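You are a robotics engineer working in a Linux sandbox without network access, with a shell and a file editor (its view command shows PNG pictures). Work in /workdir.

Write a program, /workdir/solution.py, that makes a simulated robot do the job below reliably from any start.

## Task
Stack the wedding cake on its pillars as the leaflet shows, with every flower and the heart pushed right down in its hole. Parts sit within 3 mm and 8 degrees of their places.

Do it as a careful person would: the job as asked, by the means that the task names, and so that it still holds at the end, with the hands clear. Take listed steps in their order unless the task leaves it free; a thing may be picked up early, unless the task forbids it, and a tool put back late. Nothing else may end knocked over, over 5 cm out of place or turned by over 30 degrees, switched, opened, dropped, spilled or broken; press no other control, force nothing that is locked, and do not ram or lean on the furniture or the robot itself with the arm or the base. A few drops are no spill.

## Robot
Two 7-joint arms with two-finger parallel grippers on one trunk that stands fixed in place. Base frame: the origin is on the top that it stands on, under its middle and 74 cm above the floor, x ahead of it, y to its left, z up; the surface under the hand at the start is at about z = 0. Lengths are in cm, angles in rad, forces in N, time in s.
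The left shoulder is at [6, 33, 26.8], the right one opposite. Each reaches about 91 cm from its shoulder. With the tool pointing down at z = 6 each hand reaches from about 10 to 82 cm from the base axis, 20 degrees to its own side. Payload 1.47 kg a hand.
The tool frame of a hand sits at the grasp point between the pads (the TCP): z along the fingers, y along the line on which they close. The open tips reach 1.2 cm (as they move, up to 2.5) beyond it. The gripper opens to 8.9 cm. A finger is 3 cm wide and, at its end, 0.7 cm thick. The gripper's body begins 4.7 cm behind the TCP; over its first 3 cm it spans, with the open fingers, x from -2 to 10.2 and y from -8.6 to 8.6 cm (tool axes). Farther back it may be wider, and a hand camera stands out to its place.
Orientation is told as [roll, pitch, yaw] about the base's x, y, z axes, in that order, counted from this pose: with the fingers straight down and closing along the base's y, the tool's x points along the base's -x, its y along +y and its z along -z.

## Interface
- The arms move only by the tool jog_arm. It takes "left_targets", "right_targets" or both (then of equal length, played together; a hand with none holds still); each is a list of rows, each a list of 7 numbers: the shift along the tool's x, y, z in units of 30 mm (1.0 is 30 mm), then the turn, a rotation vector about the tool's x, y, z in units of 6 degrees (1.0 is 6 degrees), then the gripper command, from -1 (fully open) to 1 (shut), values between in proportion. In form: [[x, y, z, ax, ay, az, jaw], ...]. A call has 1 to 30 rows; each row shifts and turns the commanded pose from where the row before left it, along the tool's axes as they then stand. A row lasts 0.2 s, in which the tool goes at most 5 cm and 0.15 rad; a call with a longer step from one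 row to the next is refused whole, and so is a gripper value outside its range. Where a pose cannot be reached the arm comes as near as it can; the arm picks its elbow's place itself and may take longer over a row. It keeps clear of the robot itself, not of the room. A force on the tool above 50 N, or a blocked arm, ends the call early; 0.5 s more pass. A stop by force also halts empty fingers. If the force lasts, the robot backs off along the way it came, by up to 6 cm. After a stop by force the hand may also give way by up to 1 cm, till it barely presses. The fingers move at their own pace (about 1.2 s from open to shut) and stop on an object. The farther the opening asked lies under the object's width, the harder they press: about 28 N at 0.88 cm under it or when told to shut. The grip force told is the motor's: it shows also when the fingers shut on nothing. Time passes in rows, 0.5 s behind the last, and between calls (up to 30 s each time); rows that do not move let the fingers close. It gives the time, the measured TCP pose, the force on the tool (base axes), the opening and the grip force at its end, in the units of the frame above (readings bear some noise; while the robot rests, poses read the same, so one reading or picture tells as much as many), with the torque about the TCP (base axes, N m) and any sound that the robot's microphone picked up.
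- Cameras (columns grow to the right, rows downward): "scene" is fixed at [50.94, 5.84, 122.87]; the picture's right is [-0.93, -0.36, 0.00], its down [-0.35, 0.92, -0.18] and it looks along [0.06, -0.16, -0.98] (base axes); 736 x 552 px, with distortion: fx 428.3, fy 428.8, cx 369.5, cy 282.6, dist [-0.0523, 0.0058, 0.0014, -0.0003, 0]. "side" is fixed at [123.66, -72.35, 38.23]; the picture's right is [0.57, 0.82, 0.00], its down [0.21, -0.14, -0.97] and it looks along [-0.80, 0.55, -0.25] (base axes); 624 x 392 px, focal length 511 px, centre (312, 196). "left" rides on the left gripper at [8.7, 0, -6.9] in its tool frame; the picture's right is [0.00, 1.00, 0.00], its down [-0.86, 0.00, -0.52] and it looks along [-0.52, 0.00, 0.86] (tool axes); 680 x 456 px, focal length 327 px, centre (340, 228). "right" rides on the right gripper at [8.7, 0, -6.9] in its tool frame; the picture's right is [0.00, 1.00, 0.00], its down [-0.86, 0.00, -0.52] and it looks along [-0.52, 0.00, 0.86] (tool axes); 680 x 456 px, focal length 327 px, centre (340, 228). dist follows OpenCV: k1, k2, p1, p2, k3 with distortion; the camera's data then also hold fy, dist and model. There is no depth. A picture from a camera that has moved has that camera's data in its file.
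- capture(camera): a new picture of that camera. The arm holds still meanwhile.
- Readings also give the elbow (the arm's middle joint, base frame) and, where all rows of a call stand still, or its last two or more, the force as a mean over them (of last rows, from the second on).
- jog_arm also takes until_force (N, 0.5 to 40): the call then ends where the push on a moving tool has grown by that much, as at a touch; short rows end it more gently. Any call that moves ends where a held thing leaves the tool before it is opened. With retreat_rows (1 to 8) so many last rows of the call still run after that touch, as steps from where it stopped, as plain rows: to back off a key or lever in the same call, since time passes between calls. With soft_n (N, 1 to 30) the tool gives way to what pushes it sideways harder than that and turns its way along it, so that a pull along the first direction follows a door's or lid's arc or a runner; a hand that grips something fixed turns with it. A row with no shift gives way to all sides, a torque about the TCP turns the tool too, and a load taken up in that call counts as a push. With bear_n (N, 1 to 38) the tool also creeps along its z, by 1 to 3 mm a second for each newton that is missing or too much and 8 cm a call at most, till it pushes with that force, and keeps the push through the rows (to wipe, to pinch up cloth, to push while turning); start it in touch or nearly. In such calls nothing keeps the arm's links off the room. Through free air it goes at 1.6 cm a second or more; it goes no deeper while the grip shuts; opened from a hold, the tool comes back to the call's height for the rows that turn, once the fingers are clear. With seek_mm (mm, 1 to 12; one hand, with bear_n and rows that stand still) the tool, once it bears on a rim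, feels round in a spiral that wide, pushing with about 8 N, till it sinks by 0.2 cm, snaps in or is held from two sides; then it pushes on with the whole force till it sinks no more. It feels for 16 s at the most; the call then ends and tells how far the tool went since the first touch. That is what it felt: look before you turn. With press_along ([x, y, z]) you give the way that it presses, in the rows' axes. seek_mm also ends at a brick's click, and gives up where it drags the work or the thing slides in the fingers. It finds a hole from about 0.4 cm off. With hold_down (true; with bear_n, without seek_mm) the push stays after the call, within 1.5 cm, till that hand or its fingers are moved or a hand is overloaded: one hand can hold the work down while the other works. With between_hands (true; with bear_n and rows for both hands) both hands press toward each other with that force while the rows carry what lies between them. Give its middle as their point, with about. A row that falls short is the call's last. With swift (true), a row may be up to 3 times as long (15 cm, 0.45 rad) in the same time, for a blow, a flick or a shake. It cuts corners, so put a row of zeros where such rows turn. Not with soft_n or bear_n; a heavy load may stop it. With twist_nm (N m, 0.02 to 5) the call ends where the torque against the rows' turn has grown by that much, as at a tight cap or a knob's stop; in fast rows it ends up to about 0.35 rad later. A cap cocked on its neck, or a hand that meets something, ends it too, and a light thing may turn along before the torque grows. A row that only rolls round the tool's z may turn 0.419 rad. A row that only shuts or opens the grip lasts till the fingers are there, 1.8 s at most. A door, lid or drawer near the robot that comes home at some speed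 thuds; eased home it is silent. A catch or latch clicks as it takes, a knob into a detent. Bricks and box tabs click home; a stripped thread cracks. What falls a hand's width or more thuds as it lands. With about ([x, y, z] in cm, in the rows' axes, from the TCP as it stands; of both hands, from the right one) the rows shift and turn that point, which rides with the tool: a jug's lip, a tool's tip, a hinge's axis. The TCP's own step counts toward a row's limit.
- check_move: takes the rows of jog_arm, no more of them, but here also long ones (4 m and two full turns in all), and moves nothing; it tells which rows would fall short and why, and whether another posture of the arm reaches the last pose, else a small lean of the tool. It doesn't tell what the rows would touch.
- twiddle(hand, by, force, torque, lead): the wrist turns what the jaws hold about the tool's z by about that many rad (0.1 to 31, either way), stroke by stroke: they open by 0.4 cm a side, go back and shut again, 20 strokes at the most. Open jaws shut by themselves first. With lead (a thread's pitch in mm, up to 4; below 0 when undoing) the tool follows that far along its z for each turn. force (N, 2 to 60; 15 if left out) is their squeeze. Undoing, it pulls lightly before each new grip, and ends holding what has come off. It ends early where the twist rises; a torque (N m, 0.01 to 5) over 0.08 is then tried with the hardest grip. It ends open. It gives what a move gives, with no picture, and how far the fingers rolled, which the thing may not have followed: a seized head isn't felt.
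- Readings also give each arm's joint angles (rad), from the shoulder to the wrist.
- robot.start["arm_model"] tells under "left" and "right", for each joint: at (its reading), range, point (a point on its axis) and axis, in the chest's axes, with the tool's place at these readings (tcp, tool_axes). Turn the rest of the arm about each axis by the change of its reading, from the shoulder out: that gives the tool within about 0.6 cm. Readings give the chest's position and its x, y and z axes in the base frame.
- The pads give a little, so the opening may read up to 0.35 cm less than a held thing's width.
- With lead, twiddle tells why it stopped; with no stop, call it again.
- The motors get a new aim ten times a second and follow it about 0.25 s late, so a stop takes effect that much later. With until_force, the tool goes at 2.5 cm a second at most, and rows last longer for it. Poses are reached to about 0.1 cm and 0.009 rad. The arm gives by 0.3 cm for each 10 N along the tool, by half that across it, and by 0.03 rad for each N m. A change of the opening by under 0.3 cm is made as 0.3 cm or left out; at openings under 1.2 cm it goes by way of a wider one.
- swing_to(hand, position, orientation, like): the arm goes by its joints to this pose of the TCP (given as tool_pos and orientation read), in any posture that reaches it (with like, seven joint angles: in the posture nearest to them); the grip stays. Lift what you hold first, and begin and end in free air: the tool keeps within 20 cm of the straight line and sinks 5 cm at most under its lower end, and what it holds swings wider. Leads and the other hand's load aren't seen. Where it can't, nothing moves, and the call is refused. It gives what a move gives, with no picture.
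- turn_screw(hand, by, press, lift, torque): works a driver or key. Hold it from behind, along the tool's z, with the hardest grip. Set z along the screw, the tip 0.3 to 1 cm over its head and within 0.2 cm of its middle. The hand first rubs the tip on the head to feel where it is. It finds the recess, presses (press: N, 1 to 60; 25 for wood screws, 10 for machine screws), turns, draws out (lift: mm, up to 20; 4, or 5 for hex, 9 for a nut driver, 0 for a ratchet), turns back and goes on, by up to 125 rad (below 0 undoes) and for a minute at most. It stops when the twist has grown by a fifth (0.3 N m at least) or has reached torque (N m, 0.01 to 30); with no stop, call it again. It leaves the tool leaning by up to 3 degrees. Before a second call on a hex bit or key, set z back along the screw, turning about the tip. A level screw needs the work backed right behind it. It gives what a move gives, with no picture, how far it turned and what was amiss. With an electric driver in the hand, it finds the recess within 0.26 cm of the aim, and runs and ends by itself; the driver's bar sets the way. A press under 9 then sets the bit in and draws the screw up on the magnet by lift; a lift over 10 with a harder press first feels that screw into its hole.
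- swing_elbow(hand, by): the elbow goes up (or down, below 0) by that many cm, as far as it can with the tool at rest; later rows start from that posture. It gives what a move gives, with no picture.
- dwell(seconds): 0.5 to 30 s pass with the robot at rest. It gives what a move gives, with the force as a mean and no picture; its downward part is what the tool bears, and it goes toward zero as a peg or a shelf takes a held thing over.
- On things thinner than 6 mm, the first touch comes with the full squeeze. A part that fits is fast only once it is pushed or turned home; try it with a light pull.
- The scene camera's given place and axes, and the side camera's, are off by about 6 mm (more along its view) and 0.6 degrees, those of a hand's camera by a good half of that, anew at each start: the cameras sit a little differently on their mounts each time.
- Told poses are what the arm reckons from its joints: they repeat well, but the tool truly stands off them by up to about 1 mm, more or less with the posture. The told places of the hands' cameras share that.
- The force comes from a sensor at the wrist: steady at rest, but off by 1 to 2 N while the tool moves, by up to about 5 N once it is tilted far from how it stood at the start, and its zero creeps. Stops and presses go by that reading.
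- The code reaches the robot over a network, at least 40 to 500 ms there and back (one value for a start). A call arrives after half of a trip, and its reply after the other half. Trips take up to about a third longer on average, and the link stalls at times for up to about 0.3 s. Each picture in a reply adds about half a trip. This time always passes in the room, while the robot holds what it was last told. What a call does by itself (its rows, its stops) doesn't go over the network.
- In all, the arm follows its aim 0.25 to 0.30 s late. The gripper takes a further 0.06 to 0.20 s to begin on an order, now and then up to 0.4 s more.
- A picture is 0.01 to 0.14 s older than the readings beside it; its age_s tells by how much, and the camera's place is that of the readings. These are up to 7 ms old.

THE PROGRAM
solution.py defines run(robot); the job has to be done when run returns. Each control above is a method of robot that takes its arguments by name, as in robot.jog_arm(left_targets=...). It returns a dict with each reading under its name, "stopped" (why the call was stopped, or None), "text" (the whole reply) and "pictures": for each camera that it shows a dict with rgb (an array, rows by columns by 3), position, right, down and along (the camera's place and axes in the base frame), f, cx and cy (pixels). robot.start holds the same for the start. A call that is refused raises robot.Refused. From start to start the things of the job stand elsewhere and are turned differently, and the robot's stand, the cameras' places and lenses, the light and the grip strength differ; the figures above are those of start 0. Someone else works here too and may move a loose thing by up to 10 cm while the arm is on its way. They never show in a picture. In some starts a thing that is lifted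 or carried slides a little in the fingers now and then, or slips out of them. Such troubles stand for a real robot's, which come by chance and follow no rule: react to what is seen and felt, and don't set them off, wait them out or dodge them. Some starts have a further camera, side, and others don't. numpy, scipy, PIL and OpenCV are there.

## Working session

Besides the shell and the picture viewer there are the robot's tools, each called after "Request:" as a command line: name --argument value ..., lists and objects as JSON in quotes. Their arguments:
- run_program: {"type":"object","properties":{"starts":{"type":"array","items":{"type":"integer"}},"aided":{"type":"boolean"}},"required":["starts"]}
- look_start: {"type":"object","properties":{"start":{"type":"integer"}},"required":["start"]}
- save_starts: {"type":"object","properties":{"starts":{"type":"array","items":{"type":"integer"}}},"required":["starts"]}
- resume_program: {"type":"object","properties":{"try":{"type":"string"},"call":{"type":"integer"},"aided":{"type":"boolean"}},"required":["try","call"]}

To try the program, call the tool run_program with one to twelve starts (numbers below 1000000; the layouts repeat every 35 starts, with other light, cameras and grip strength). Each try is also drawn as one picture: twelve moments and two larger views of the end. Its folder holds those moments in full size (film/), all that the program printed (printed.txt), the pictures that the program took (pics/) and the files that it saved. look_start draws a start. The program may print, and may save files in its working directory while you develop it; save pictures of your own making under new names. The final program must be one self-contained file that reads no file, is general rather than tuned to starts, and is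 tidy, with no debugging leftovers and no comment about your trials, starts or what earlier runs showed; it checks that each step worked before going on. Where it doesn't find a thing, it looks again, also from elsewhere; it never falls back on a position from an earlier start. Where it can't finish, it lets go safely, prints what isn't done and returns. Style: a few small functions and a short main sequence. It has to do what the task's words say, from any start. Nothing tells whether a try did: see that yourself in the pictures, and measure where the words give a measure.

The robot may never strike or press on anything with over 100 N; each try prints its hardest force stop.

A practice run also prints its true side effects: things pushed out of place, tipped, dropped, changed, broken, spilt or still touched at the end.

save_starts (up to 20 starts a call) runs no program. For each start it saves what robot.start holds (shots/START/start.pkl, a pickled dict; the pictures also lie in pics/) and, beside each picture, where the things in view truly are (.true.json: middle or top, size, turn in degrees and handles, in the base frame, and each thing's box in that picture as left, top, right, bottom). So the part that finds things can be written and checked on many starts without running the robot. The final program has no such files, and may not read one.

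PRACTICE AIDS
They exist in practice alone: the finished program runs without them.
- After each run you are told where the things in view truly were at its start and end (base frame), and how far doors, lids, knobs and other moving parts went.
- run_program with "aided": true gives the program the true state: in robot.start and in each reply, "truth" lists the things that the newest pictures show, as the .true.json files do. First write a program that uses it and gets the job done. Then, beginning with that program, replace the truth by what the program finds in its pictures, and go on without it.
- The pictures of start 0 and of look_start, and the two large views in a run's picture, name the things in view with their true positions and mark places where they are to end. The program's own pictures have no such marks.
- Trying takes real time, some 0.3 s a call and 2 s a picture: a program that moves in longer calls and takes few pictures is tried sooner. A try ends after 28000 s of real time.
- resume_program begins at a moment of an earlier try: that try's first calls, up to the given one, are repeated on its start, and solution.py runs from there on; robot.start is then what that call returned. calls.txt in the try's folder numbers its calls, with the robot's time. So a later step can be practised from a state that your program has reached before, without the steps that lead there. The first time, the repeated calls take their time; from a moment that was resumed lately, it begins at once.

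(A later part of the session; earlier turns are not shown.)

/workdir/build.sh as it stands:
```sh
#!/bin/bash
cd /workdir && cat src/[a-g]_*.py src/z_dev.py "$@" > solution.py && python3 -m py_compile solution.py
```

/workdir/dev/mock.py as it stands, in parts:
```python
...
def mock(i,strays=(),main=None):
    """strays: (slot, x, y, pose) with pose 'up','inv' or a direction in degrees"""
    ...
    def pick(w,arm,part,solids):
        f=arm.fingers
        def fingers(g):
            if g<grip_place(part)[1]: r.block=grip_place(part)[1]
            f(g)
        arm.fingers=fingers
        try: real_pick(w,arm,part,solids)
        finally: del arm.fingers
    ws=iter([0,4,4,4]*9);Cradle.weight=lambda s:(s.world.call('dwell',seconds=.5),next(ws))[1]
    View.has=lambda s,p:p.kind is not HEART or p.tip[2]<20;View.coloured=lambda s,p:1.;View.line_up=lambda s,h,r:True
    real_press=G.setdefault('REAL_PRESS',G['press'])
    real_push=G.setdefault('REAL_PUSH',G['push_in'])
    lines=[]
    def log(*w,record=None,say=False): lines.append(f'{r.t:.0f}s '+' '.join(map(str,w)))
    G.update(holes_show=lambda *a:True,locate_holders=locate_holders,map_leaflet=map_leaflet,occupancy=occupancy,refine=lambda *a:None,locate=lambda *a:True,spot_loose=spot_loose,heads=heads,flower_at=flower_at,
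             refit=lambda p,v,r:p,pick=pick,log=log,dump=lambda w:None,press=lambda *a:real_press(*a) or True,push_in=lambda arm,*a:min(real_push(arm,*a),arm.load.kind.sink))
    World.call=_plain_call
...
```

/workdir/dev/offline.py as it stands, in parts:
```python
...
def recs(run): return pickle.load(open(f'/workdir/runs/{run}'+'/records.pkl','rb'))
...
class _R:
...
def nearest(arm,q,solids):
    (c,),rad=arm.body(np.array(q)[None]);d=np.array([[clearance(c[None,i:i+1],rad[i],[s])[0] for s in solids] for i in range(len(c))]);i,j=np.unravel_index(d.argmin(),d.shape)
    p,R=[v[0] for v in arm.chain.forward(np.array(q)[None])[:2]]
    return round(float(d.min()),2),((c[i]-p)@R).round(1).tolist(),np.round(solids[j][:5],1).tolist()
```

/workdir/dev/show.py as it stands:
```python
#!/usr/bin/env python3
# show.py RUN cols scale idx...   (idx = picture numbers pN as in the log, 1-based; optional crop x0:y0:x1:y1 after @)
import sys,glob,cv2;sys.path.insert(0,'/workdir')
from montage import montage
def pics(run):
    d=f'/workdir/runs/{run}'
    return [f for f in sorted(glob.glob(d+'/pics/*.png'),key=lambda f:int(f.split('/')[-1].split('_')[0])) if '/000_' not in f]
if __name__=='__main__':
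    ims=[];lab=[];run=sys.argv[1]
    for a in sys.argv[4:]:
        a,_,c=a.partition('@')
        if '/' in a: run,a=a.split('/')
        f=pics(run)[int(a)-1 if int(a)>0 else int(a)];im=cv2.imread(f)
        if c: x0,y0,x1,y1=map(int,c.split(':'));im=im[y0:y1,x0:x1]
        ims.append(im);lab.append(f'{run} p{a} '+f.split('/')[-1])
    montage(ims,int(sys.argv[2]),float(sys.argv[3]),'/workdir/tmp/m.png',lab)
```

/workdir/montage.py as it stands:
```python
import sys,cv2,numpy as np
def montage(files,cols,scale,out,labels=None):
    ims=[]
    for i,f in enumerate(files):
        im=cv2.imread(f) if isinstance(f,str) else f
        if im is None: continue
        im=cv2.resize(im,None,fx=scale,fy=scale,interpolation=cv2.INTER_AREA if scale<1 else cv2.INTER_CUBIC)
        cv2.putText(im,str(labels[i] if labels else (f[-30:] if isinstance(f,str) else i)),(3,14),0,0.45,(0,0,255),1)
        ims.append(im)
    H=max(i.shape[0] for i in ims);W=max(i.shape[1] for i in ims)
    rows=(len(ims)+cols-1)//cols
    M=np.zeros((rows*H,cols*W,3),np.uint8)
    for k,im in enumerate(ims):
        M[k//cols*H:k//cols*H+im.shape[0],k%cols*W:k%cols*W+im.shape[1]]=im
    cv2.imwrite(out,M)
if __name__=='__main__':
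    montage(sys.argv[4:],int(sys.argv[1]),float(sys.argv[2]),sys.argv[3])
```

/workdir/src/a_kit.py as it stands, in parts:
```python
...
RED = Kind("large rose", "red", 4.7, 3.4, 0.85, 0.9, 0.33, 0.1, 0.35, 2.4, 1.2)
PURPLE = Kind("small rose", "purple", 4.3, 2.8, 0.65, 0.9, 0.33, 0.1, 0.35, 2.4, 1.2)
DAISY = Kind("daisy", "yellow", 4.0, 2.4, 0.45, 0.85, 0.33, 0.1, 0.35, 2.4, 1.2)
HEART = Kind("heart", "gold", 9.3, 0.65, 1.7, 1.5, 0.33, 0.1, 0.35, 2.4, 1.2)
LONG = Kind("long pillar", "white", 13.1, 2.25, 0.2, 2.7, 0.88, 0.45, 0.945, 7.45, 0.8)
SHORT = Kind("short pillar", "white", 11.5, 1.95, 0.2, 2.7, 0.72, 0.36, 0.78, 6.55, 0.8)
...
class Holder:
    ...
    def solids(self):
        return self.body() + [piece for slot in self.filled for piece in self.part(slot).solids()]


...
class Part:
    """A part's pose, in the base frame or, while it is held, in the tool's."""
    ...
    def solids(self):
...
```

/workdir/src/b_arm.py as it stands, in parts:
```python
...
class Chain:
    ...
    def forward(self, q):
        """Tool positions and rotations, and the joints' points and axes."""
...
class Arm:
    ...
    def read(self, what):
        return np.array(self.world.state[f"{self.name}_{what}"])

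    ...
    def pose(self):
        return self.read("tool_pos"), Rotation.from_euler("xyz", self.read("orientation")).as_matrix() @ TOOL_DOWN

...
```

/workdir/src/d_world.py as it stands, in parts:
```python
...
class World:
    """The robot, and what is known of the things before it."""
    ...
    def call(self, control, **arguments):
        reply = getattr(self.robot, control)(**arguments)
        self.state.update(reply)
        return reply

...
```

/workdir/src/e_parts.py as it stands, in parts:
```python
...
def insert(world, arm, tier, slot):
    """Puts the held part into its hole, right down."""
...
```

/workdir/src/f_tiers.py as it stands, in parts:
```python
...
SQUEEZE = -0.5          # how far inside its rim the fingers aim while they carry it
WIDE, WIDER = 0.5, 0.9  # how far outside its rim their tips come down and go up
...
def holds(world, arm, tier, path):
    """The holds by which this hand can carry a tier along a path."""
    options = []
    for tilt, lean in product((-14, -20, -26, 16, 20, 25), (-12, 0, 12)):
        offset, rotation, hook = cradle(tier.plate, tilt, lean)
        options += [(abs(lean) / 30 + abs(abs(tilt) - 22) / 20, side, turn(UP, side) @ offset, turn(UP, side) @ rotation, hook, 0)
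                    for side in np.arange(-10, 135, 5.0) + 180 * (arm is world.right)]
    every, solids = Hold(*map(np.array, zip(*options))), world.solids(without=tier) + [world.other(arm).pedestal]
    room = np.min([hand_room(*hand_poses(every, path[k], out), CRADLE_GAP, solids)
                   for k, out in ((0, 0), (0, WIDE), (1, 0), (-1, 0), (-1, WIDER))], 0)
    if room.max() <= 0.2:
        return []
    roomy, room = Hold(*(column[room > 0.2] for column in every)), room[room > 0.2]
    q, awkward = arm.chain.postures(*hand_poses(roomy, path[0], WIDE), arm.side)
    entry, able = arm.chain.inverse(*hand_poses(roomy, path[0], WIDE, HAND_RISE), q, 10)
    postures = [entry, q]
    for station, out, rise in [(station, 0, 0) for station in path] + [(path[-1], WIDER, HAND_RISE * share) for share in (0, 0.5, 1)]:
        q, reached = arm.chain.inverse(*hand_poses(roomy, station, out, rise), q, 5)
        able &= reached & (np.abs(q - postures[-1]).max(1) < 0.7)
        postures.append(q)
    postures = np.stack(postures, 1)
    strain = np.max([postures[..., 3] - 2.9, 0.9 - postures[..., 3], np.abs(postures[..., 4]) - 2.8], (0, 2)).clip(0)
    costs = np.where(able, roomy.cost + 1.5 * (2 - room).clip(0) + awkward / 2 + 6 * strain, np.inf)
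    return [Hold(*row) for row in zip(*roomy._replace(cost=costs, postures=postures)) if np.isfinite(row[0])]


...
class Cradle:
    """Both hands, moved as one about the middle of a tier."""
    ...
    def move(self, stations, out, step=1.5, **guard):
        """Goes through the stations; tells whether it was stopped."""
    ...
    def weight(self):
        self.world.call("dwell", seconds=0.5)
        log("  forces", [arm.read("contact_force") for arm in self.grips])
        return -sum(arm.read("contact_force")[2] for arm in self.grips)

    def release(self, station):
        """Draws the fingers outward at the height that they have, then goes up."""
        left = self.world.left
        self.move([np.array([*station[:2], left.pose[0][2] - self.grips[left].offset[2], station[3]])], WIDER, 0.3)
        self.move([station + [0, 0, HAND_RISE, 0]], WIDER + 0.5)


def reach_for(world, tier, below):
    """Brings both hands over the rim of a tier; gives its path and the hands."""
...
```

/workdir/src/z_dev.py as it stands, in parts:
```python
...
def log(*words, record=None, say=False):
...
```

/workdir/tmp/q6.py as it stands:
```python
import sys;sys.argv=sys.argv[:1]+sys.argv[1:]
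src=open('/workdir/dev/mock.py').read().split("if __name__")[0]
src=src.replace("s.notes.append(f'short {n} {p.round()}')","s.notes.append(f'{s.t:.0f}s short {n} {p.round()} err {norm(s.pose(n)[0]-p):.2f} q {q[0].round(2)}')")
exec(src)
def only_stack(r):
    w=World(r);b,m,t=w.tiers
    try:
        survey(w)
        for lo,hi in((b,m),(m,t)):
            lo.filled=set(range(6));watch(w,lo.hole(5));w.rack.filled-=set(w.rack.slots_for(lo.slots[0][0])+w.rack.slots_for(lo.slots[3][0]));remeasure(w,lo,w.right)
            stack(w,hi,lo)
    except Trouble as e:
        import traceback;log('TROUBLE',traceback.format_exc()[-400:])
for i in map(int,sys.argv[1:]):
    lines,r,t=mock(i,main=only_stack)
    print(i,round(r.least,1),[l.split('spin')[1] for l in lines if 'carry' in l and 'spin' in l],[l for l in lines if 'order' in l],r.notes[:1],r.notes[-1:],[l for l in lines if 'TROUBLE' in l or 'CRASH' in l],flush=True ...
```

```bash
cd /workdir && python3 - <<'E'
s=open('dev/mock.py').read()
s=s.replace("ws=iter([0,4,4,4]*9);Cradle.weight=lambda s:(s.world.call('dwell',seconds=.5),next(ws))[1]","Cradle.weight=lambda s:(s.world.call('dwell',seconds=.5),4*getattr(s,'n',0),setattr(s,'n',1))[1]")
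open('dev/mock.py','w').write(s)
E
(python3 tmp/q6.py 1 3 5 6 7 10 12 15 16 > tmp/ma.txt 2>&1 & python3 tmp/q6.py 17 18 20 21 22 23 29 31 32 > tmp/mb.txt 2>&1; wait); cat tmp/ma.txt tmp/mb.txt | sed 's/\.0\b//g; s/, /,/g' | cut -c1-200
```

```text
1 6.2 [' -6 [(25,0.9,[-16,0],0.31),(205,2,[14,0],0.26)]',' -6 [(50,0.8,[-20,0],0.38),(230,1.1,[20,-12],0.81)]'] [] [] [] []
3 6.3 [' 80 [(45,0.5,[-20,0],0.41),(225,1.6,[14,-12],0.56)]',' 80 [(50,0.4,[-20,0],0.38),(230,0.2,[20,0],0.38)]'] [] [] [] []
5 6.7 [' 0 [(40,0.5,[-20,0],0.41),(225,1.9,[14,-12],0.56)]',' 0 [(50,0.7,[-20,0],0.38),(230,0.5,[20,0],0.38)]'] [] [] [] []
6 7.4 [' -26 [(45,1.4,[14,0],0.26),(225,0.3,[-20,0],0.41)]',' -26 [(50,1.7,[-24,12],1),(230,0.5,[20,0],0.38)]'] [] [] [] []
7 4.2 [' 4 [(10,0.7,[-16,0],0.31),(190,2,[14,0],0.26)]',' 4 [(40,0.4,[-20,0],0.38),(220,0.3,[20,0],0.38)]'] [] [] [] []
10 7.3 [' -2 [(40,0.5,[-20,0],0.41),(235,1.7,[-16,12],0.64)]',' -2 [(45,0.4,[-25,0],0.5),(225,0.2,[20,0],0.38)]'] [] [] [] []
12 7.8 [' -1 [(45,0.5,[-20,0],0.41),(230,1.8,[14,-12],0.56)]',' -1 [(55,0.8,[-25,0],0.5),(235,0.5,[20,0],0.38)]'] [] [] [] []
15 4.8 [' 90 [(-5,0.4,[-20,0],0.41),(170,1,[20,0],0.41)]',' -30 [(55,1.6,[-24,12],1),(235,1.1,[20,0],0.38)]'] [] [] [] []
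16 6.4 [' -8 [(45,0.4,[-20,0],0.41),(235,1.7,[-16,12],0.64)]',' -8 [(50,0.8,[-25,0],0.5),(230,0.2,[20,0],0.38)]'] [] [] [] []
17 5.9 [' 10 [(-5,1.2,[-16,12],0.64),(170,0.9,[-20,0],0.41)]',' 10 [(50,0.9,[-25,0],0.5),(230,1.2,[20,-12],0.81)]'] [] [] [] []
18 6.8 [' -1 [(45,1,[-16,0],0.31),(235,2.1,[-16,12],0.64)]',' -1 [(45,0.5,[-25,0],0.5),(225,0.2,[20,0],0.38)]'] [] [] [] []
20 5.5 [' -23 [(45,1,[14,0],0.26),(225,1.6,[14,-12],0.56)]',' -23 [(55,1.8,[-24,12],1),(235,0.8,[20,0],0.38)]'] [] [] [] []
21 6.8 [' 0 [(55,3.7,[14,12],0.56),(250,3.2,[-16,12],0.64)]',' 2 [(45,0.7,[-25,0],0.5),(235,1.6,[20,-12],0.81)]'] [] [] [] []
22 4.5 [' 95 [(-5,0.9,[14,0],0.26),(175,2.5,[20,12],0.8)]',' -25 [(60,1.3,[-20,0],0.38),(240,1.3,[20,0],0.38)]'] [] [] [] []
23 6.2 [' 34 [(20,0.6,[-20,0],0.41),(200,2.1,[14,0],0.26)]',' 34 [(45,0.2,[-20,0],0.38),(225,1.2,[20,-12],0.81)]'] [] [] [] []
29 7 [' -2 [(45,0.4,[-20,0],0.41),(240,1.4,[-16,12],0.64)]',' -2 [(50,1,[-25,0],0.5),(230,0.2,[20,0],0.38)]'] [] [] [] []
31 6.8 [' -10 [(45,0.4,[-20,0],0.41),(240,1.4,[-16,12],0.64)]',' -10 [(50,0.8,[-25,0],0.5),(230,0.4,[20,0],0.38)]'] [] [] [] []
32 6 [' 3 [(20,0.9,[-16,0],0.31),(200,1.9,[14,0],0.26)]',' 3 [(45,0.4,[-20,0],0.38),(225,0.3,[20,0],0.38)]'] [] [] [] []
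```

```bash
cd /workdir && sed -i 's/for k, out in ((0, 0), (0, WIDE), (1, 0)/for k, out in ((0, 0), (0, 0.7 * WIDE), (1, 0)/' src/f_tiers.py && ./build.sh && (python3 tmp/q6.py 21 10 > tmp/ma.txt 2>&1 & python3 dev/mock.py 20 > tmp/mb.txt 2>&1; wait); cat tmp/ma.txt | sed 's/\.0\b//g; s/, /,/g' | cut -c1-200; tail -2 tmp/mb.txt | cut -c1-200
```

```text
21 6.1 [' 0 [(-5,1.1,[-16,12],0.64),(170,3.6,[14,12],0.56)]',' 2 [(45,0.7,[-25,0],0.5),(235,1.6,[20,-12],0.81)]'] [] [] [] []
10 6.7 [' -2 [(45,1,[-16,0],0.31),(235,1.7,[-16,12],0.64)]',' -2 [(45,0.4,[-25,0],0.5),(225,0.2,[20,0],0.38)]'] [] [] [] []
582s checked top tier [0, 1, 2, 3] [] [48.5 -4.8 26.2] -6.0
588s end
```

Request:
run_program --starts '[157,161,80,50]'

```text
start 157: the program ran to its end; ended at 586 s after 394 calls; force stops 0; side effects: wc top on the floor; picture: runs/019_start157/film.png
truly, at the start (base frame, cm): bottom cake tier middle [46.9, -6.3, 4.4], turned 142.0 degrees; large sugar rose middle [69.4, -36.6, 3.6], turned 135.0 degrees; large sugar rose middle [65.2, -32.4, 3.6], turned 135.0 degrees; large sugar rose middle [61.0, -28.1, 3.6], turned 135.0 degrees; long cake pillar middle [65.5, -40.6, 7.4], turned 135.0 degrees; long cake pillar middle [61.2, -36.3, 7.4], turned 135.0 degrees; long cake pillar middle [57.0, -32.1, 7.4], turned 135.0 degrees; middle cake tier middle [20.4, 8.7, 7.0], turned 132.0 degrees; small sugar rose middle [69.9, -8.8, 2.2], turned -154.0 degrees; small sugar rose middle [69.2, -28.4, 3.4], turned 135.0 degrees; small sugar rose middle [64.9, -24.2, 3.4], turned 135.0 degrees; short cake pillar middle [60.7, -19.9, 6.6], turned 135.0 degrees; short cake pillar middle [56.7, -23.9, 6.6], turned 135.0 degrees; short cake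 pillar middle [52.7, -27.9, 6.6], turned 135.0 degrees; top cake tier middle [23.8, 28.7, 6.7], turned 132.0 degrees; yellow sugar daisy middle [81.4, -26.2, 0.8], turned -151.0 degrees
truly, at the end (base frame, cm): bottom cake tier middle [46.9, -6.3, 4.4], turned 142.0 degrees; large sugar rose middle [51.5, -0.4, 8.7], turned 136.0 degrees; large sugar rose middle [39.5, -5.2, 8.7], turned 137.0 degrees; large sugar rose middle [49.6, -13.3, 8.7], turned 136.0 degrees; long cake pillar middle [44.7, -0.8, 7.8], turned 129.0 degrees; long cake pillar middle [52.8, -7.2, 7.8], turned 130.0 degrees; long cake pillar middle [43.2, -11.0, 7.8], turned 127.0 degrees; middle cake tier middle [47.0, -6.4, 17.3], turned 142.0 degrees; small sugar rose middle [48.9, -11.2, 21.0], turned -125.0 degrees; small sugar rose middle [50.2, -2.3, 21.0], turned 134.0 degrees; small sugar rose middle [41.8, -5.6, 21.0], turned 141.0 degrees; short cake pillar middle [45.4, -2.3, 20.5], turned 156.0 degrees; short cake pillar middle [51.2, -7.1, 20.5], turned 130.0 degrees; short cake pillar middle [44.2, -9.7, 20.5], turned 97.0 degrees; top cake tier middle [-155.3, 18.8, -70.4], turned -75.0 degrees; yellow sugar daisy middle [81.4, -26.2, 0.8], turned -151.0 degrees
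[182|p46|275s|25m] CREEP [ 57. -24.  23.]
[233|p60|345s|31m] RETRY Trouble('a small rose does not go into its hole')
Stopped: the top tier is not in sight.
Not done: the top tier is not on its pillars.
Not done: the top tier lacks daisy, daisy, daisy, heart.
[388|p95|586s|54m] end

start 161: the simulator could not run this start; take another

start 80: the program ran to its end; ended at 589 s after 374 calls; force stops 0; side effects: none; picture: runs/019_start80/film.png
truly, at the start (base frame, cm): bottom cake tier middle [43.9, -11.8, 4.4], turned 134.0 degrees; large sugar rose middle [65.9, -40.2, 3.6], turned 135.0 degrees; large sugar rose middle [61.7, -35.9, 3.6], turned 135.0 degrees; large sugar rose middle [57.4, -31.7, 3.6], turned 135.0 degrees; long cake pillar middle [61.9, -44.1, 7.4], turned 135.0 degrees; long cake pillar middle [57.7, -39.9, 7.4], turned 135.0 degrees; long cake pillar middle [53.5, -35.6, 7.4], turned 135.0 degrees; middle cake tier middle [20.7, 2.7, 7.0], turned 136.0 degrees; small sugar rose middle [69.9, -36.2, 3.4], turned 135.0 degrees; small sugar rose middle [65.6, -32.0, 3.4], turned 135.0 degrees; small sugar rose middle [61.4, -27.7, 3.4], turned 135.0 degrees; short cake pillar middle [57.1, -23.5, 6.6], turned 135.0 degrees; short cake pillar middle [53.2, -27.4, 6.6], turned 135.0 degrees; short cake pillar middle [49.2, -31.4, 6.6], turned 135.0 degrees; top cake tier middle [22.8, 22.9, 6.7], turned 136.0 degrees; yellow sugar daisy middle [79.0, -27.4, 0.8], turned 20.0 degrees
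truly, at the end (base frame, cm): bottom cake tier middle [43.9, -11.8, 4.4], turned 134.0 degrees; large sugar rose middle [49.2, -6.5, 8.7], turned 135.0 degrees; large sugar rose middle [36.7, -9.7, 8.7], turned 137.0 degrees; large sugar rose middle [45.7, -19.0, 8.7], turned 135.0 degrees; long cake pillar middle [42.4, -6.0, 7.7], turned 138.0 degrees; long cake pillar middle [49.7, -13.4, 7.7], turned 136.0 degrees; long cake pillar middle [39.6, -16.0, 7.7], turned 136.0 degrees; middle cake tier middle [43.9, -11.7, 17.3], turned 135.0 degrees; small sugar rose middle [47.6, -8.1, 21.0], turned 138.0 degrees; small sugar rose middle [38.9, -10.3, 21.0], turned 136.0 degrees; small sugar rose middle [45.2, -16.8, 21.0], turned 137.0 degrees; short cake pillar middle [42.8, -7.6, 20.4], turned 135.0 degrees; short cake pillar middle [48.0, -12.9, 20.4], turned 150.0 degrees; short cake pillar middle [40.8, -14.7, 20.4], turned 150.0 degrees; top cake tier middle [43.9, -11.7, 28.8], turned 134.0 degrees; yellow sugar daisy middle [44.6, -14.7, 32.0], turned -21.0 degrees
[370|p93|589s|53m] end

start 50: the program ran to its end; ended at 706 s after 388 calls; force stops 0; side effects: none; picture: runs/019_start50/film.png
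truly, at the start (base frame, cm): bottom cake tier middle [44.1, -7.8, 4.4], turned -138.0 degrees; large sugar rose middle [69.4, -36.6, 3.6], turned 135.0 degrees; large sugar rose middle [65.2, -32.4, 3.6], turned 135.0 degrees; large sugar rose middle [61.0, -28.1, 3.6], turned 135.0 degrees; long cake pillar middle [65.5, -40.6, 7.4], turned 135.0 degrees; long cake pillar middle [61.2, -36.3, 7.4], turned 135.0 degrees; long cake pillar middle [57.0, -32.1, 7.4], turned 135.0 degrees; middle cake tier middle [20.6, 8.7, 7.0], turned 132.0 degrees; small sugar rose middle [73.4, -32.7, 3.4], turned 135.0 degrees; small sugar rose middle [69.2, -28.4, 3.4], turned 135.0 degrees; small sugar rose middle [64.9, -24.2, 3.4], turned 135.0 degrees; short cake pillar middle [60.7, -19.9, 6.6], turned 135.0 degrees; short cake pillar middle [56.7, -23.9, 6.6], turned 135.0 degrees; short cake pillar middle [52.7, -27.9, 6.6], turned 135.0 degrees; top cake tier middle [24.2, 28.7, 6.7], turned 132.0 degrees; yellow sugar daisy middle [77.4, -28.7, 3.2], turned 135.0 degrees
truly, at the end (base frame, cm): bottom cake tier middle [44.1, -7.8, 4.4], turned -138.0 degrees; large sugar rose middle [39.1, -2.2, 8.7], turned 136.0 degrees; large sugar rose middle [51.4, -6.3, 8.7], turned 135.0 degrees; large sugar rose middle [41.7, -14.9, 8.7], turned 136.0 degrees; long cake pillar middle [46.0, -2.2, 7.7], turned 136.0 degrees; long cake pillar middle [38.2, -9.0, 7.7], turned 135.0 degrees; long cake pillar middle [48.1, -12.3, 7.7], turned 134.0 degrees; middle cake tier middle [44.1, -7.8, 17.3], turned -139.0 degrees; small sugar rose middle [40.6, -3.8, 21.0], turned 143.0 degrees; small sugar rose middle [49.2, -6.7, 21.0], turned 137.0 degrees; small sugar rose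 middle [42.4, -12.7, 21.0], turned 135.0 degrees; short cake pillar middle [45.5, -3.7, 20.4], turned 120.0 degrees; short cake pillar middle [39.9, -8.6, 20.4], turned 119.0 degrees; short cake pillar middle [46.9, -11.0, 20.4], turned 119.0 degrees; top cake tier middle [44.0, -7.8, 28.8], turned 101.0 degrees; yellow sugar daisy middle [42.0, -5.4, 32.0], turned 136.0 degrees
[148|p39|275s|25m]   cradle stopped stopped in row 7 (right hand): the arm was blocked (upper arm on something outside); the commanded pose is now the measured one [array([ 0.2, -0.1,  1.3]), array([-0.3,  0.2,  0.4])]
[385|p94|706s|62m] end
```

```bash
cd /workdir; for s in 157 80 50; do echo "== $s"; grep -E "carry|forces|placed|SOUND|STOP|stopped|CREEP|RETRY|order" runs/019_start$s/log.txt | sed 's/array//g; s/  */ /g' | cut -c1-200 | head -30; done; ls runs/019_start161 2>/dev/null
```

```text
== 157
[141|p37|204s|19m] carry middle tier [20.53 8.7 4. ] spin 9.0 [(-5.0, 1.4, [-16.0, 12.0], 0.64), (170.0, 0.8, [-20.0, 0.0], 0.41)]
[145|p39|210s|20m] forces [([-0.2, -0.2, 0.5]), ([-0.1, 0.1, -0.1])]
[148|p39|214s|20m] forces [([ 6.4, -1. , -1.9]), ([-7. , 1. , -2.5])]
[151|p39|223s|21m] forces [([ 8.3, -0.5, -1.7]), ([-8.7, 0.5, -2.4])]
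[153|p39|226s|21m] forces [([ 7.4, -0.8, -1.6]), ([-7.8, 0.6, -2.2])]
[155|p39|228s|21m] forces [([6.9, 0.4, 1.1]), ([-8.1, -0.2, 1.4])]
[162|p40|240s|22m] placed True [ 0.08 -0.04 0. ] 0.6
[182|p46|275s|25m] CREEP [ 57. -24. 23.]
[233|p60|345s|31m] RETRY Trouble('a small rose does not go into its hole')
[363|p90|536s|48m] carry top tier [23.99 28.69 4. ] spin 10.0 [(50.0, 0.8, [-20.0, 0.0], 0.38), (230.0, 1.2, [20.0, -12.0], 0.81)]
[367|p92|542s|49m] forces [([-0.3, 0. , 0.4]), ([0. , 0.1, 0.1])]
[370|p92|546s|49m] forces [([ 3.3, 5.2, -0.8]), ([-3.4, -5.8, -1.2])]
[373|p92|560s|51m] forces [([ 1.7, 3.9, -1. ]), ([-3.6, -3.2, 0.1])]
[375|p92|563s|52m] forces [([ 1.3, 3.6, -0.5]), ([-0.3, -2.8, 5.1])]
[377|p92|565s|52m] forces [([ 0.5, 2.6, -0.7]), ([ 0.5, -1.2, 5.2])]
== 80
[131|p37|212s|19m] carry middle tier [20.78 2.74 4. ] spin -2.0 [(40.0, 0.5, [-20.0, 0.0], 0.41), (235.0, 1.6, [-16.0, 12.0], 0.64)]
[135|p39|218s|20m] forces [([-0.3, -0.5, 0.1]), ([ 0.2, -0.3, 0.4])]
[138|p39|223s|20m] forces [([ 3.6, 3.5, -2. ]), ([-3.3, -4.1, -1.8])]
[141|p39|232s|21m] forces [([ 3.6, 3.8, -1.8]), ([-3.4, -4.3, -1.6])]
[143|p39|235s|21m] forces [([ 2.4, 3.6, -2. ]), ([-2.8, -4.3, -1.5])]
[145|p39|238s|22m] forces [([2.6, 3.2, 0.8]), ([-3.4, -4.9, 2. ])]
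[152|p40|252s|23m] placed True [-0.01 0.07 0. ] -0.1
[259|p65|408s|37m] carry top tier [22.88 22.9 4. ] spin -2.0 [(45.0, 0.4, [-25.0, 0.0], 0.5), (225.0, 0.2, [20.0, 0.0], 0.38)]
[263|p67|415s|37m] forces [([-0.7, -0.1, -0.1]), ([ 0.4, -0.2, 0.7])]
[266|p67|419s|38m] forces [([ 3.3, 4.4, -1.3]), ([-3.5, -4.5, -0.9])]
[269|p67|433s|39m] forces [([ 2.5, 1.7, -1.3]), ([-2.8, -1.9, -0.5])]
[271|p67|436s|39m] forces [([ 2.4, 1.2, -0.9]), ([-2.6, -1.8, -0.3])]
[273|p67|439s|40m] forces [([1.6, 1.5, 0.8]), ([-2.3, -2.1, 1.4])]
[279|p68|450s|41m] placed True [-0.03 0.05 0. ] -0.2
== 50
[132|p37|239s|21m] carry middle tier [20.49 8.84 4. ] spin 90.0 [(-5.0, 0.4, [-20.0, 0.0], 0.41), (170.0, 0.8, [20.0, 0.0], 0.41)]
[136|p39|246s|22m] forces [([ 0.6, 0.4, -0.2]), ([ 0.3, -0.2, 0.3])]
[139|p39|251s|22m] forces [([ 6.7, 0.2, -2.3]), ([-6.4, 0.3, -2.1])]
[142|p39|264s|23m] forces [([ 1. , 6.3, -2.3]), ([-1.2, -6.6, -1.9])]
[144|p39|267s|24m] forces [([ 0.5, 6.8, -1.7]), ([-1.9, -8.5, -0.9])]
[146|p39|270s|24m] forces [([0.4, 4.8, 0.1]), ([-0.6, -5.7, 0.2])]
[148|p39|275s|25m] STOPPED jog_arm stopped in row 7 (right hand): the arm was blocked (upper arm on something outside); the commanded pose is now the measured one gap 4.96 load False
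[148|p39|275s|25m] cradle stopped stopped in row 7 (right hand): the arm was blocked (upper arm on something outside); the commanded pose is now the measured one [([ 0.2, -0.1, 1.3]), ([-0.3, 0.2, 0.4
[154|p40|287s|26m] placed True [-0.12 -0.01 0. ] -0.1
[264|p65|477s|43m] carry top tier [24.08 28.83 4. ] spin -30.0 [(50.0, 1.5, [-24.0, 12.0], 1.0), (230.0, 1.3, [20.0, -12.0], 0.81)]
[268|p67|484s|44m] forces [([-0.4, 0.1, -0.6]), ([-0.2, 0. , 0.2])]
[271|p67|490s|44m] forces [([ 3.8, 4.7, -1.5]), ([-4. , -4.7, -1.5])]
[274|p67|505s|46m] forces [([ 3.8, 1.8, -1.5]), ([-3.3, -1.8, -0.9])]
[276|p67|509s|46m] forces [([ 3.9, 1.4, -1.6]), ([-3.7, -1.5, -1. ])]
[278|p67|512s|46m] forces [([3.4, 0.8, 0.1]), ([-3.2, -1. , -0.1])]
[285|p68|525s|47m] placed True [-0.08 -0.01 0. ] -0.9
```

```bash
cd /workdir && ls runs/019_start157/film runs/019_start50/film | tr '\n' ' '; sed -n '371,386p' runs/019_start157/calls.txt | tr '\n' ';'; tail -9 runs/019_start157/log.txt | cut -c1-200; python3 dev/show.py 019_start157 3 0.62 90 91 92 93 94 95
```

```text
runs/019_start157/film: 00_0s.png 01_28s.png 02_64s.png 03_87s.png 04_110s.png 05_141s.png 06_187s.png 07_236s.png 08_295s.png 09_370s.png 10_484s.png 11_586s.png  runs/019_start50/film: 00_0s.png 01_24s.png 02_65s.png 03_87s.png 04_122s.png 05_157s.png 06_226s.png 07_287s.png 08_396s.png 09_498s.png 10_651s.png 11_706s.png 371 545.2 s jog_arm;372 546.2 s dwell;373 553.2 s jog_arm;374 558.8 s jog_arm;375 559.9 s dwell;376 561.9 s jog_arm;377 563.0 s dwell;378 564.2 s jog_arm;379 565.2 s dwell;380 568.0 s jog_arm;381 570.2 s jog_arm;382 572.5 s swing_to;383 573.9 s jog_arm;384 576.6 s swing_to;385 576.7 s capture;386 578.9 s swing_to;[363|p90|536s|48m] carry top tier [23.99 28.69  4.  ] spin 10.0 [(50.0, 0.8, [-20.0, 0.0], 0.38), (230.0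, 1.2, [20.0, -12.0], 0.81)]
[363|p90|536s|49m]   check every row is in reach
[367|p92|542s|49m]   forces [array([-0.3,  0. ,  0.4]), array([0. , 0.1, 0.1])]
[370|p92|546s|49m]   forces [array([ 3.3,  5.2, -0.8]), array([-3.4, -5.8, -1.2])]
[373|p92|560s|51m]   forces [array([ 1.7,  3.9, -1. ]), array([-3.6, -3.2,  0.1])]
[375|p92|563s|52m]   forces [array([ 1.3,  3.6, -0.5]), array([-0.3, -2.8,  5.1])]
[377|p92|565s|52m]   forces [array([ 0.5,  2.6, -0.7]), array([ 0.5, -1.2,  5.2])]
[387|p95|582s|53m] TROUBLE the top tier is not in sight
[388|p95|586s|54m] end
```

View /workdir/tmp/m.png

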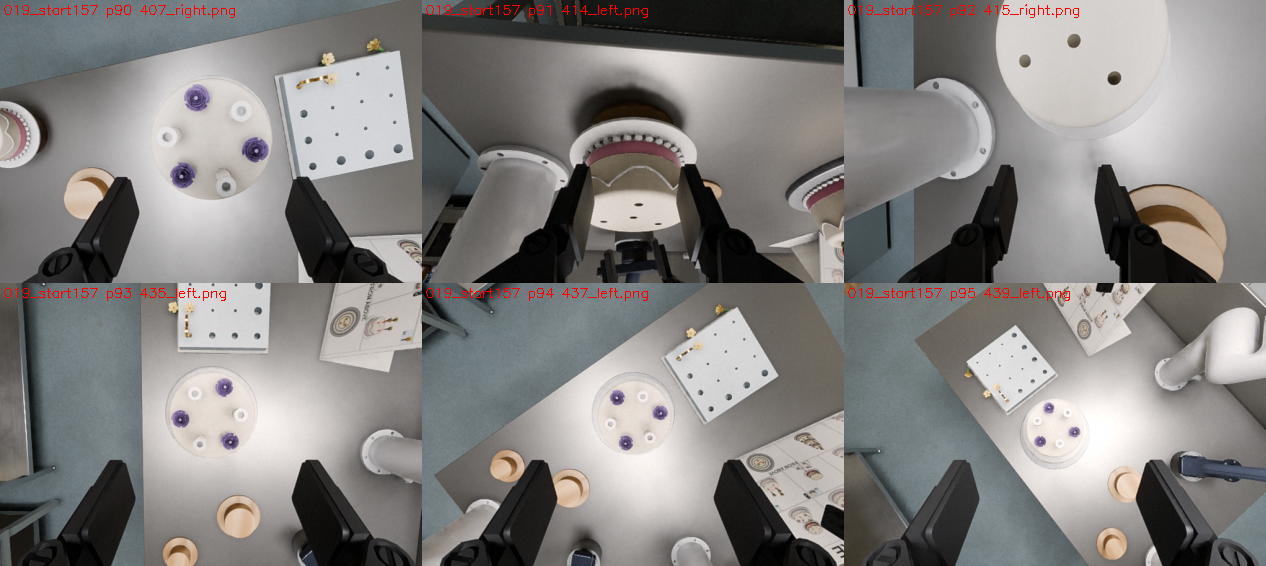

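```bash
cd /workdir && sed -n '358,370p' runs/019_start157/calls.txt | tr '\n' ';'; cat > dev/mkresume.py <<'E'
"""python3 dev/mkresume.py RUN KEY NTH BODY.py -> tmp/res.py : defines resumed(robot) giving the World of that record"""
import sys,pickle,base64
exec(open('/workdir/dev/offline.py').read())
run,key,nth,body=sys.argv[1:5]
r=[r[2] for r in recs(run) if r[1][0]==key][int(nth)]
first=[r[2] for r in recs(run) if r[1][0]=='survey'][0]
blob=base64.b64encode(pickle.dumps((r,first['holders']))).decode()
open('/workdir/tmp/res.py','w').write(f'''
import base64 as _b64
_REC, _SURVEYED = _pickle.loads(_b64.b64decode("{blob}"))
def resumed(robot):
    r=_REC; start=dict(r['state']); start.update({{k: v for k, v in robot.start.items() if k != 'arm_model' and v is not None}}); robot.start=start; w=World(robot)
    kinds={{k.name:k for k in (RED,PURPLE,DAISY,HEART,LONG,SHORT)}}; mk=lambda d: Part(kinds[d['kind']],d['tip'],d['axis'],d['face'])
    for h,(b,y,f,fl) in zip((w.rack,*w.tiers),r['holders']): h.base,h.yaw,h.front,h.filled=b,y,f,set(fl)
    w.fixed=list(r['fixed']);w.mounts=r['mounts'];w.left.asked,w.right.asked=r['asked'];w.right.load=r['load'] and mk(r['load']);w.loose=[mk(p) for p in r['loose']]
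    return w
'''+open(body).read())
E
cat > tmp/b1.py <<'E'
def _job(robot):
    w = resumed(robot); b, m, t = w.tiers
    t.base, t.yaw = _SURVEYED[3][:2]; w.fixed.pop(); w.left.asked = w.right.asked = 5.0
    path, hands = reach_for(w, t, m)
    def note(name, cams=("left", "right", "scene")):
        hands.weight()
        for c in cams:
            r = w.call("capture", camera=c)
        tr = [x for x in r.get("truth") or [] if "top" in str(x)[:60]]
        log("EXP", name, [((a.pose[0] - hands.aims[a][0]).round(2), Rotation.from_matrix(a.pose[1] @ hands.aims[a][1].T).as_rotvec(degrees=True).round(1), a.read("joint angles").round(2)) for a in hands.grips], str(tr)[:160])
    hands.move(path[:1], WIDE, until_force=4); note("down", ["right"])
    hands.move(path[:1], SQUEEZE, 0.3); hands.move([path[0] + [0, 0, 1.5, 0]], SQUEEZE, 0.4); note("lifted")
    for a, z in ((1, 3), (3, 6), (6, 10), (10, 14), (14, 18)):
        hands.move(path[a:z], SQUEEZE); note(f"st{z}", ("right", "left") if z < 18 else ("left", "right", "scene"))
    hands.move([path[-1] + [0, 0, 0.5, 0]], SQUEEZE, 0.3); note("0.5")
    hands.move([path[-1] - [0, 0, 0.2, 0]], SQUEEZE, 0.3); hands.release(path[-1]); note("released")
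E
python3 dev/mkresume.py 019_start157 TROUBLE 0 tmp/b1.py && ./build.sh tmp/res.py && python3 - <<'E'
exec(open('/workdir/dev/offline.py').read())
rob=_R();rob.start={};w=resumed(rob);print([(h.base,h.yaw) for h in w.holders],_SURVEYED[3],np.round(w.fixed[-2:],1))
E
```

```text
358 524.4 s swing_to;359 524.5 s capture;360 526.0 s jog_arm;361 527.4 s jog_arm;362 531.7 s swing_to;363 533.9 s swing_to;364 536.0 s swing_to;365 536.1 s check_move;366 536.2 s capture;367 536.4 s capture;368 540.7 s jog_arm;369 541.8 s dwell;370 543.8 s jog_arm;[(array([ 65.09604288, -28.31570167,   0.        ]), 134.87976790343853), (array([46.96824852, -6.27991492,  0.        ]), 21.33926015581822), (array([46.88251614, -6.24614424, 14.35      ]), 22.13737611096128), (array([46.88251614, -6.24614424, 26.2       ]), 22.137376110961274)] (array([23.99296723, 28.68808893,  4.        ]), 12.18767692791656, 120, set()) [[20.5  8.7  0.   4.   6.   0.   0.   0. ]
 [24.  28.7  0.   4.   4.   0.   0.   0. ]]
```

Request:
resume_program --try "019_start157" --call 364 --aided true

```text
start 157: the program ran to its end; ended at 582 s after 43 calls; force stops 0; side effects: none; picture: runs/020_start157/film.png
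truly, at the start (base frame, cm): bottom cake tier middle [46.9, -6.3, 4.4], turned 142.0 degrees; large sugar rose middle [69.4, -36.6, 3.6], turned 135.0 degrees; large sugar rose middle [65.2, -32.4, 3.6], turned 135.0 degrees; large sugar rose middle [61.0, -28.1, 3.6], turned 135.0 degrees; long cake pillar middle [65.5, -40.6, 7.4], turned 135.0 degrees; long cake pillar middle [61.2, -36.3, 7.4], turned 135.0 degrees; long cake pillar middle [57.0, -32.1, 7.4], turned 135.0 degrees; middle cake tier middle [20.4, 8.7, 7.0], turned 132.0 degrees; small sugar rose middle [69.9, -8.8, 2.2], turned -154.0 degrees; small sugar rose middle [69.2, -28.4, 3.4], turned 135.0 degrees; small sugar rose middle [64.9, -24.2, 3.4], turned 135.0 degrees; short cake pillar middle [60.7, -19.9, 6.6], turned 135.0 degrees; short cake pillar middle [56.7, -23.9, 6.6], turned 135.0 degrees; short cake pillar middle [52.7, -27.9, 6.6], turned 135.0 degrees; top cake tier middle [23.8, 28.7, 6.7], turned 132.0 degrees; yellow sugar daisy middle [81.4, -26.2, 0.8], turned -151.0 degrees
truly, at the end (base frame, cm): bottom cake tier middle [47.0, -6.4, 4.4], turned 142.0 degrees; large sugar rose middle [51.6, -0.5, 8.7], turned 137.0 degrees; large sugar rose middle [39.6, -5.3, 8.7], turned 137.0 degrees; large sugar rose middle [49.8, -13.3, 8.7], turned 136.0 degrees; long cake pillar middle [44.8, -0.8, 7.8], turned 128.0 degrees; long cake pillar middle [53.0, -7.3, 7.8], turned 125.0 degrees; long cake pillar middle [43.3, -11.1, 7.8], turned 126.0 degrees; middle cake tier middle [47.1, -6.5, 17.3], turned 141.0 degrees; small sugar rose middle [46.5, -34.0, 0.9], turned -113.0 degrees; small sugar rose middle [50.4, -2.4, 21.0], turned 132.0 degrees; small sugar rose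 middle [41.9, -5.7, 21.0], turned 158.0 degrees; short cake pillar middle [45.5, -2.4, 20.5], turned 156.0 degrees; short cake pillar middle [51.4, -7.1, 20.5], turned 134.0 degrees; short cake pillar middle [44.4, -9.8, 20.5], turned 96.0 degrees; top cake tier middle [31.5, 3.1, 3.6], turned -24.0 degrees; yellow sugar daisy middle [81.4, -26.2, 0.8], turned -151.0 degrees
```

```bash
cd /workdir; cat runs/020_start157/log.txt | sed 's/array//g; s/  */ /g; s/\[ /[/g' | cut -c1-330; python3 - <<'E'
import sys;sys.path.insert(0,'dev')
from show import pics
print([ (i+1,f.split('/')[-1]) for i,f in enumerate(pics('020_start157'))])
E
```

```text
[0|p0|0s|43m] carry top tier [23.99 28.69 4. ] spin 10.0 [(50.0, 0.8, [-20.0, 0.0], 0.38), (230.0, 1.2, [20.0, -12.0], 0.81)]
[0|p0|0s|43m] check every row is in reach
[2|p0|544s|43m] forces [([-0.4, -0.2, 0.5]), ([-0.1, -0.2, 0.2])]
[3|p1|544s|43m] EXP down [(([-0.04, -0.04, -0.03]), ([0.1, -0.1, -0.1]), ([-0.22, -0.15, -0.03, 2.82, 0.28, 0.78, 0.39])), (([-0.03, 0.06, 0.03]), ([-0.1, 0. , 0.1]), ([1.38, 0.45, 0.01, 2.22, 0.39, 0.07, 0.1 ]))] [{'name': 'top cake tier', 'centre': [23.8, 28.7, 6.7], 'size': [13.6, 13.6, 7.1], 'yaw': 132.0, 'tilt': 0, 'foot_to
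[6|p1|549s|44m] forces [([3.4, 6.3, -0.7]), ([-3.4, -6.5, -1.4])]
[9|p4|549s|44m] EXP lifted [(([0.22, 0.13, 0.1 ]), ([-0.1, -0.3, 0.1]), ([-0.21, -0.24, -0.02, 2.84, 0.28, 0.84, 0.43])), (([-0.32, -0.25, -0.33]), ([-0.6, 0.2, 0.2]), ([1.39, 0.45, -0.02, 2.17, 0.36, 0.14, 0.11]))] [{'name': 'top cake tier', 'centre': [23.8, 28.6, 8.1], 'size': [13.6, 13.6, 7.1], 'yaw': 132.0, 'tilt': 2, 'foot_
[11|p4|553s|44m] forces [([3.7, 5. , -0.7]), ([-3.8, -5.2, -1.1])]
[13|p6|553s|44m] EXP st3 [(([0.17, 0.16, 0.03]), ([-0.1, -0.1, 0.2]), ([-0.24, -0.49, -0.02, 2.75, 0.21, 1.18, 0.51])), (([-0.32, -0.25, -0.29]), ([-0.3, 0.2, 0.1]), ([1.46, 0.25, -0.12, 2.17, 0.24, 0.34, 0.22]))] [{'name': 'top cake tier', 'centre': [23.8, 28.6, 16.4], 'size': [13.6, 13.6, 7.1], 'yaw': 132.0, 'tilt': 1, 'foot_t
[15|p6|557s|44m] forces [([3.7, 5.7, -0.8]), ([-3.8, -5.5, -1.1])]
[17|p8|557s|44m] EXP st6 [(([0.11, 0.16, 0. ]), ([-0.2, -0.1, 0.2]), ([-0.13, -0.63, -0.11, 2.41, 0.15, 1.64, 0.65])), (([-0.39, -0.23, -0.16]), ([-0.2, 0.1, 0.1]), ([1.46, 0.04, -0.13, 1.97, 0.1 , 0.73, 0.36]))] [{'name': 'top cake tier', 'centre': [23.8, 28.6, 31.3], 'size': [13.6, 13.6, 7.1], 'yaw': 132.0, 'tilt': 1, 'foot_to
[19|p8|562s|45m] forces [([3.2, 4.6, -0.7]), ([-3.2, -4.6, -1.1])]
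[21|p10|562s|45m] EXP st10 [(([0.15, 0.26, -0.03]), ([-0.1, -0.1, 0.2]), ([-0.04, -0.42, 0.1 , 2.28, 0.33, 1.49, 0.92])), (([-0.3 , -0.15, -0.12]), ([-0.3, 0.2, 0.2]), ([1.42, -0.23, -0.33, 2.24, 0.14, 0.76, 0.03]))] [{'name': 'top cake tier', 'centre': [31.5, 17.1, 31.3], 'size': [13.6, 13.6, 7.1], 'yaw': 135.0, 'tilt': 1, 'foo
[23|p10|566s|45m] forces [([1.9, 4.1, -0.8]), ([-2.2, -4.2, -1. ])]
[25|p12|566s|45m] EXP st14 [(([0.18, 0.31, -0.1 ]), ([0.2, 0.2, 0.3]), ([0.05, -0.11, 0.27, 2.01, 0.37, 1.35, 1.21])), (([-0.3 , -0.15, -0.09]), ([-0.3, 0.1, -0.4]), ([1.31, -0.42, -0.54, 2.34, 0.09, 0.89, -0.29]))] [{'name': 'top cake tier', 'centre': [39.2, 5.5, 31.3], 'size': [13.6, 13.6, 7.1], 'yaw': 139.0, 'tilt': 1, 'foot_
[27|p12|570s|46m] forces [([1.3, 2.9, -1.1]), ([-3.8, -3. , 0. ])]
[30|p15|570s|46m] EXP st18 [(([0.19, 0.35, -0.15]), ([0.1, -0.1, -0.2]), ([0.18, 0.27, 0.36, 1.59, 0.26, 1.31, 1.5 ])), (([-0.34, -0.14, -0.03]), ([-0.2, 0.4, -0.2]), ([1.25, -0.44, -0.82, 2.24, 0.07, 1.05, -0.65]))] [{'name': 'top cake tier', 'centre': [46.8, -6.1, 31.4], 'size': [13.6, 13.6, 7.1], 'yaw': 141.0, 'tilt': 2, 'foo
[32|p15|574s|47m] forces [([0.8, 3.8, -0.1]), ([-0.4, -2.2, 5.5])]
[35|p18|574s|47m] EXP 0.5 [(([0.23, 0.3 , -0.12]), ([0.1, -0.1, -0.2]), ([0.18, 0.28, 0.36, 1.64, 0.26, 1.26, 1.48])), (([-0.09, -0.19, 0.36]), ([-0.1, -0.5, -0.2]), ([1.25, -0.43, -0.83, 2.29, 0.07, 1. , -0.67]))] [{'name': 'top cake tier', 'centre': [44.7, -4.7, 30.7], 'size': [13.6, 13.6, 7.1], 'yaw': 141.0, 'tilt': 49, 'foot
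[39|p18|582s|48m] forces [([-0.2, 0. , -0.1]), ([0.1, 0. , 0. ])]
[42|p21|582s|48m] EXP released [(([0.11, 0.11, -0.03]), ([0.1, 0.1, 0.2]), ([0.16, 0.28, 0.34, 1.38, 0.26, 1.5 , 1.52])), (([-0.2 , -0.01, 0.05]), ([-0. , -0.1, -0.4]), ([1.18, -0.53, -0.73, 2.13, 0.02, 1.24, -0.59]))] [{'name': 'top cake tier', 'centre': [31.5, 3.1, 3.6], 'size': [13.6, 13.6, 7.1], 'yaw': -24.0, 'tilt': 180, 'f
[(1, '414_right.png'), (2, '418_left.png'), (3, '419_right.png'), (4, '420_scene.png'), (5, '423_right.png'), (6, '424_left.png'), (7, '427_right.png'), (8, '428_left.png'), (9, '431_right.png'), (10, '432_left.png'), (11, '435_right.png'), (12, '436_left.png'), (13, '439_left.png'), (14, '440_right.png'), (15, '441_scene.png'), (16, '444_left.png'), (17, '445_right.png'), (18, '446_scene.png'), (19, '451_left.png'), (20, '452_right.png'), (21, '453_scene.png')]
```

```bash
cd /workdir && python3 dev/show.py 020_start157 3 0.62 12 13 14 16 17 18@250:100:590:328
```

```text
(no output)
```

View /workdir/tmp/m.png

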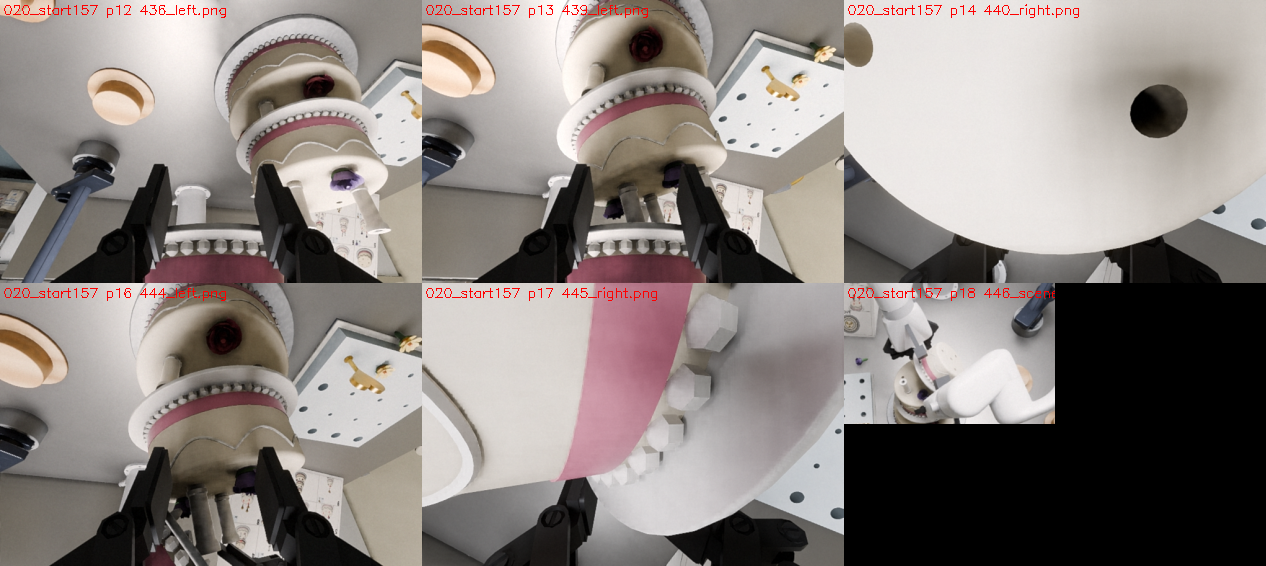

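```bash
cd /workdir && python3 dev/show.py 020_start157 2 1.9 13@180:220:500:456 16@180:220:500:456 15@290:140:450:258 18@290:140:450:258; python3 - <<'E'
exec(open('/workdir/dev/offline.py').read())
rob=_R();rob.start={};w=resumed(rob);a=w.right
for k in ('right_finger_gap','left_finger_gap'): w.state[k]=5.0
b,m,t=w.tiers;S=m.solids()
for q in ([1.25, -0.44, -0.82, 2.24, 0.07, 1.05, -0.65],[1.25, -0.43, -0.83, 2.29, 0.07, 1. , -0.67]):
    print(nearest(a,q,S),nearest(a,q,w.fixed), [v[0].round(2) for v in a.chain.forward(np.array([q]))[:2]])
E
```

```text
(2.09, [1.3, 2.7, 2.1], [44.3, -9.6, 14.7, 26.2, 1.0]) (8.17, [-37.3, -27.4, -34.2], [-36, -36, 0, 70, 0]) [array([ 43.25, -12.88,  28.74]), array([[ 0.48,  0.88, -0.02],
       [ 0.81, -0.43,  0.4 ],
       [ 0.34, -0.21, -0.92]])]
(1.9, [1.3, 2.7, 2.1], [44.3, -9.6, 14.7, 26.2, 1.0]) (8.41, [-36.4, -27.8, -35.9], [-36, -36, 0, 70, 0]) [array([ 42.97, -12.92,  26.64]), array([[ 0.48,  0.88, -0.03],
       [ 0.81, -0.43,  0.39],
       [ 0.33, -0.21, -0.92]])]
```

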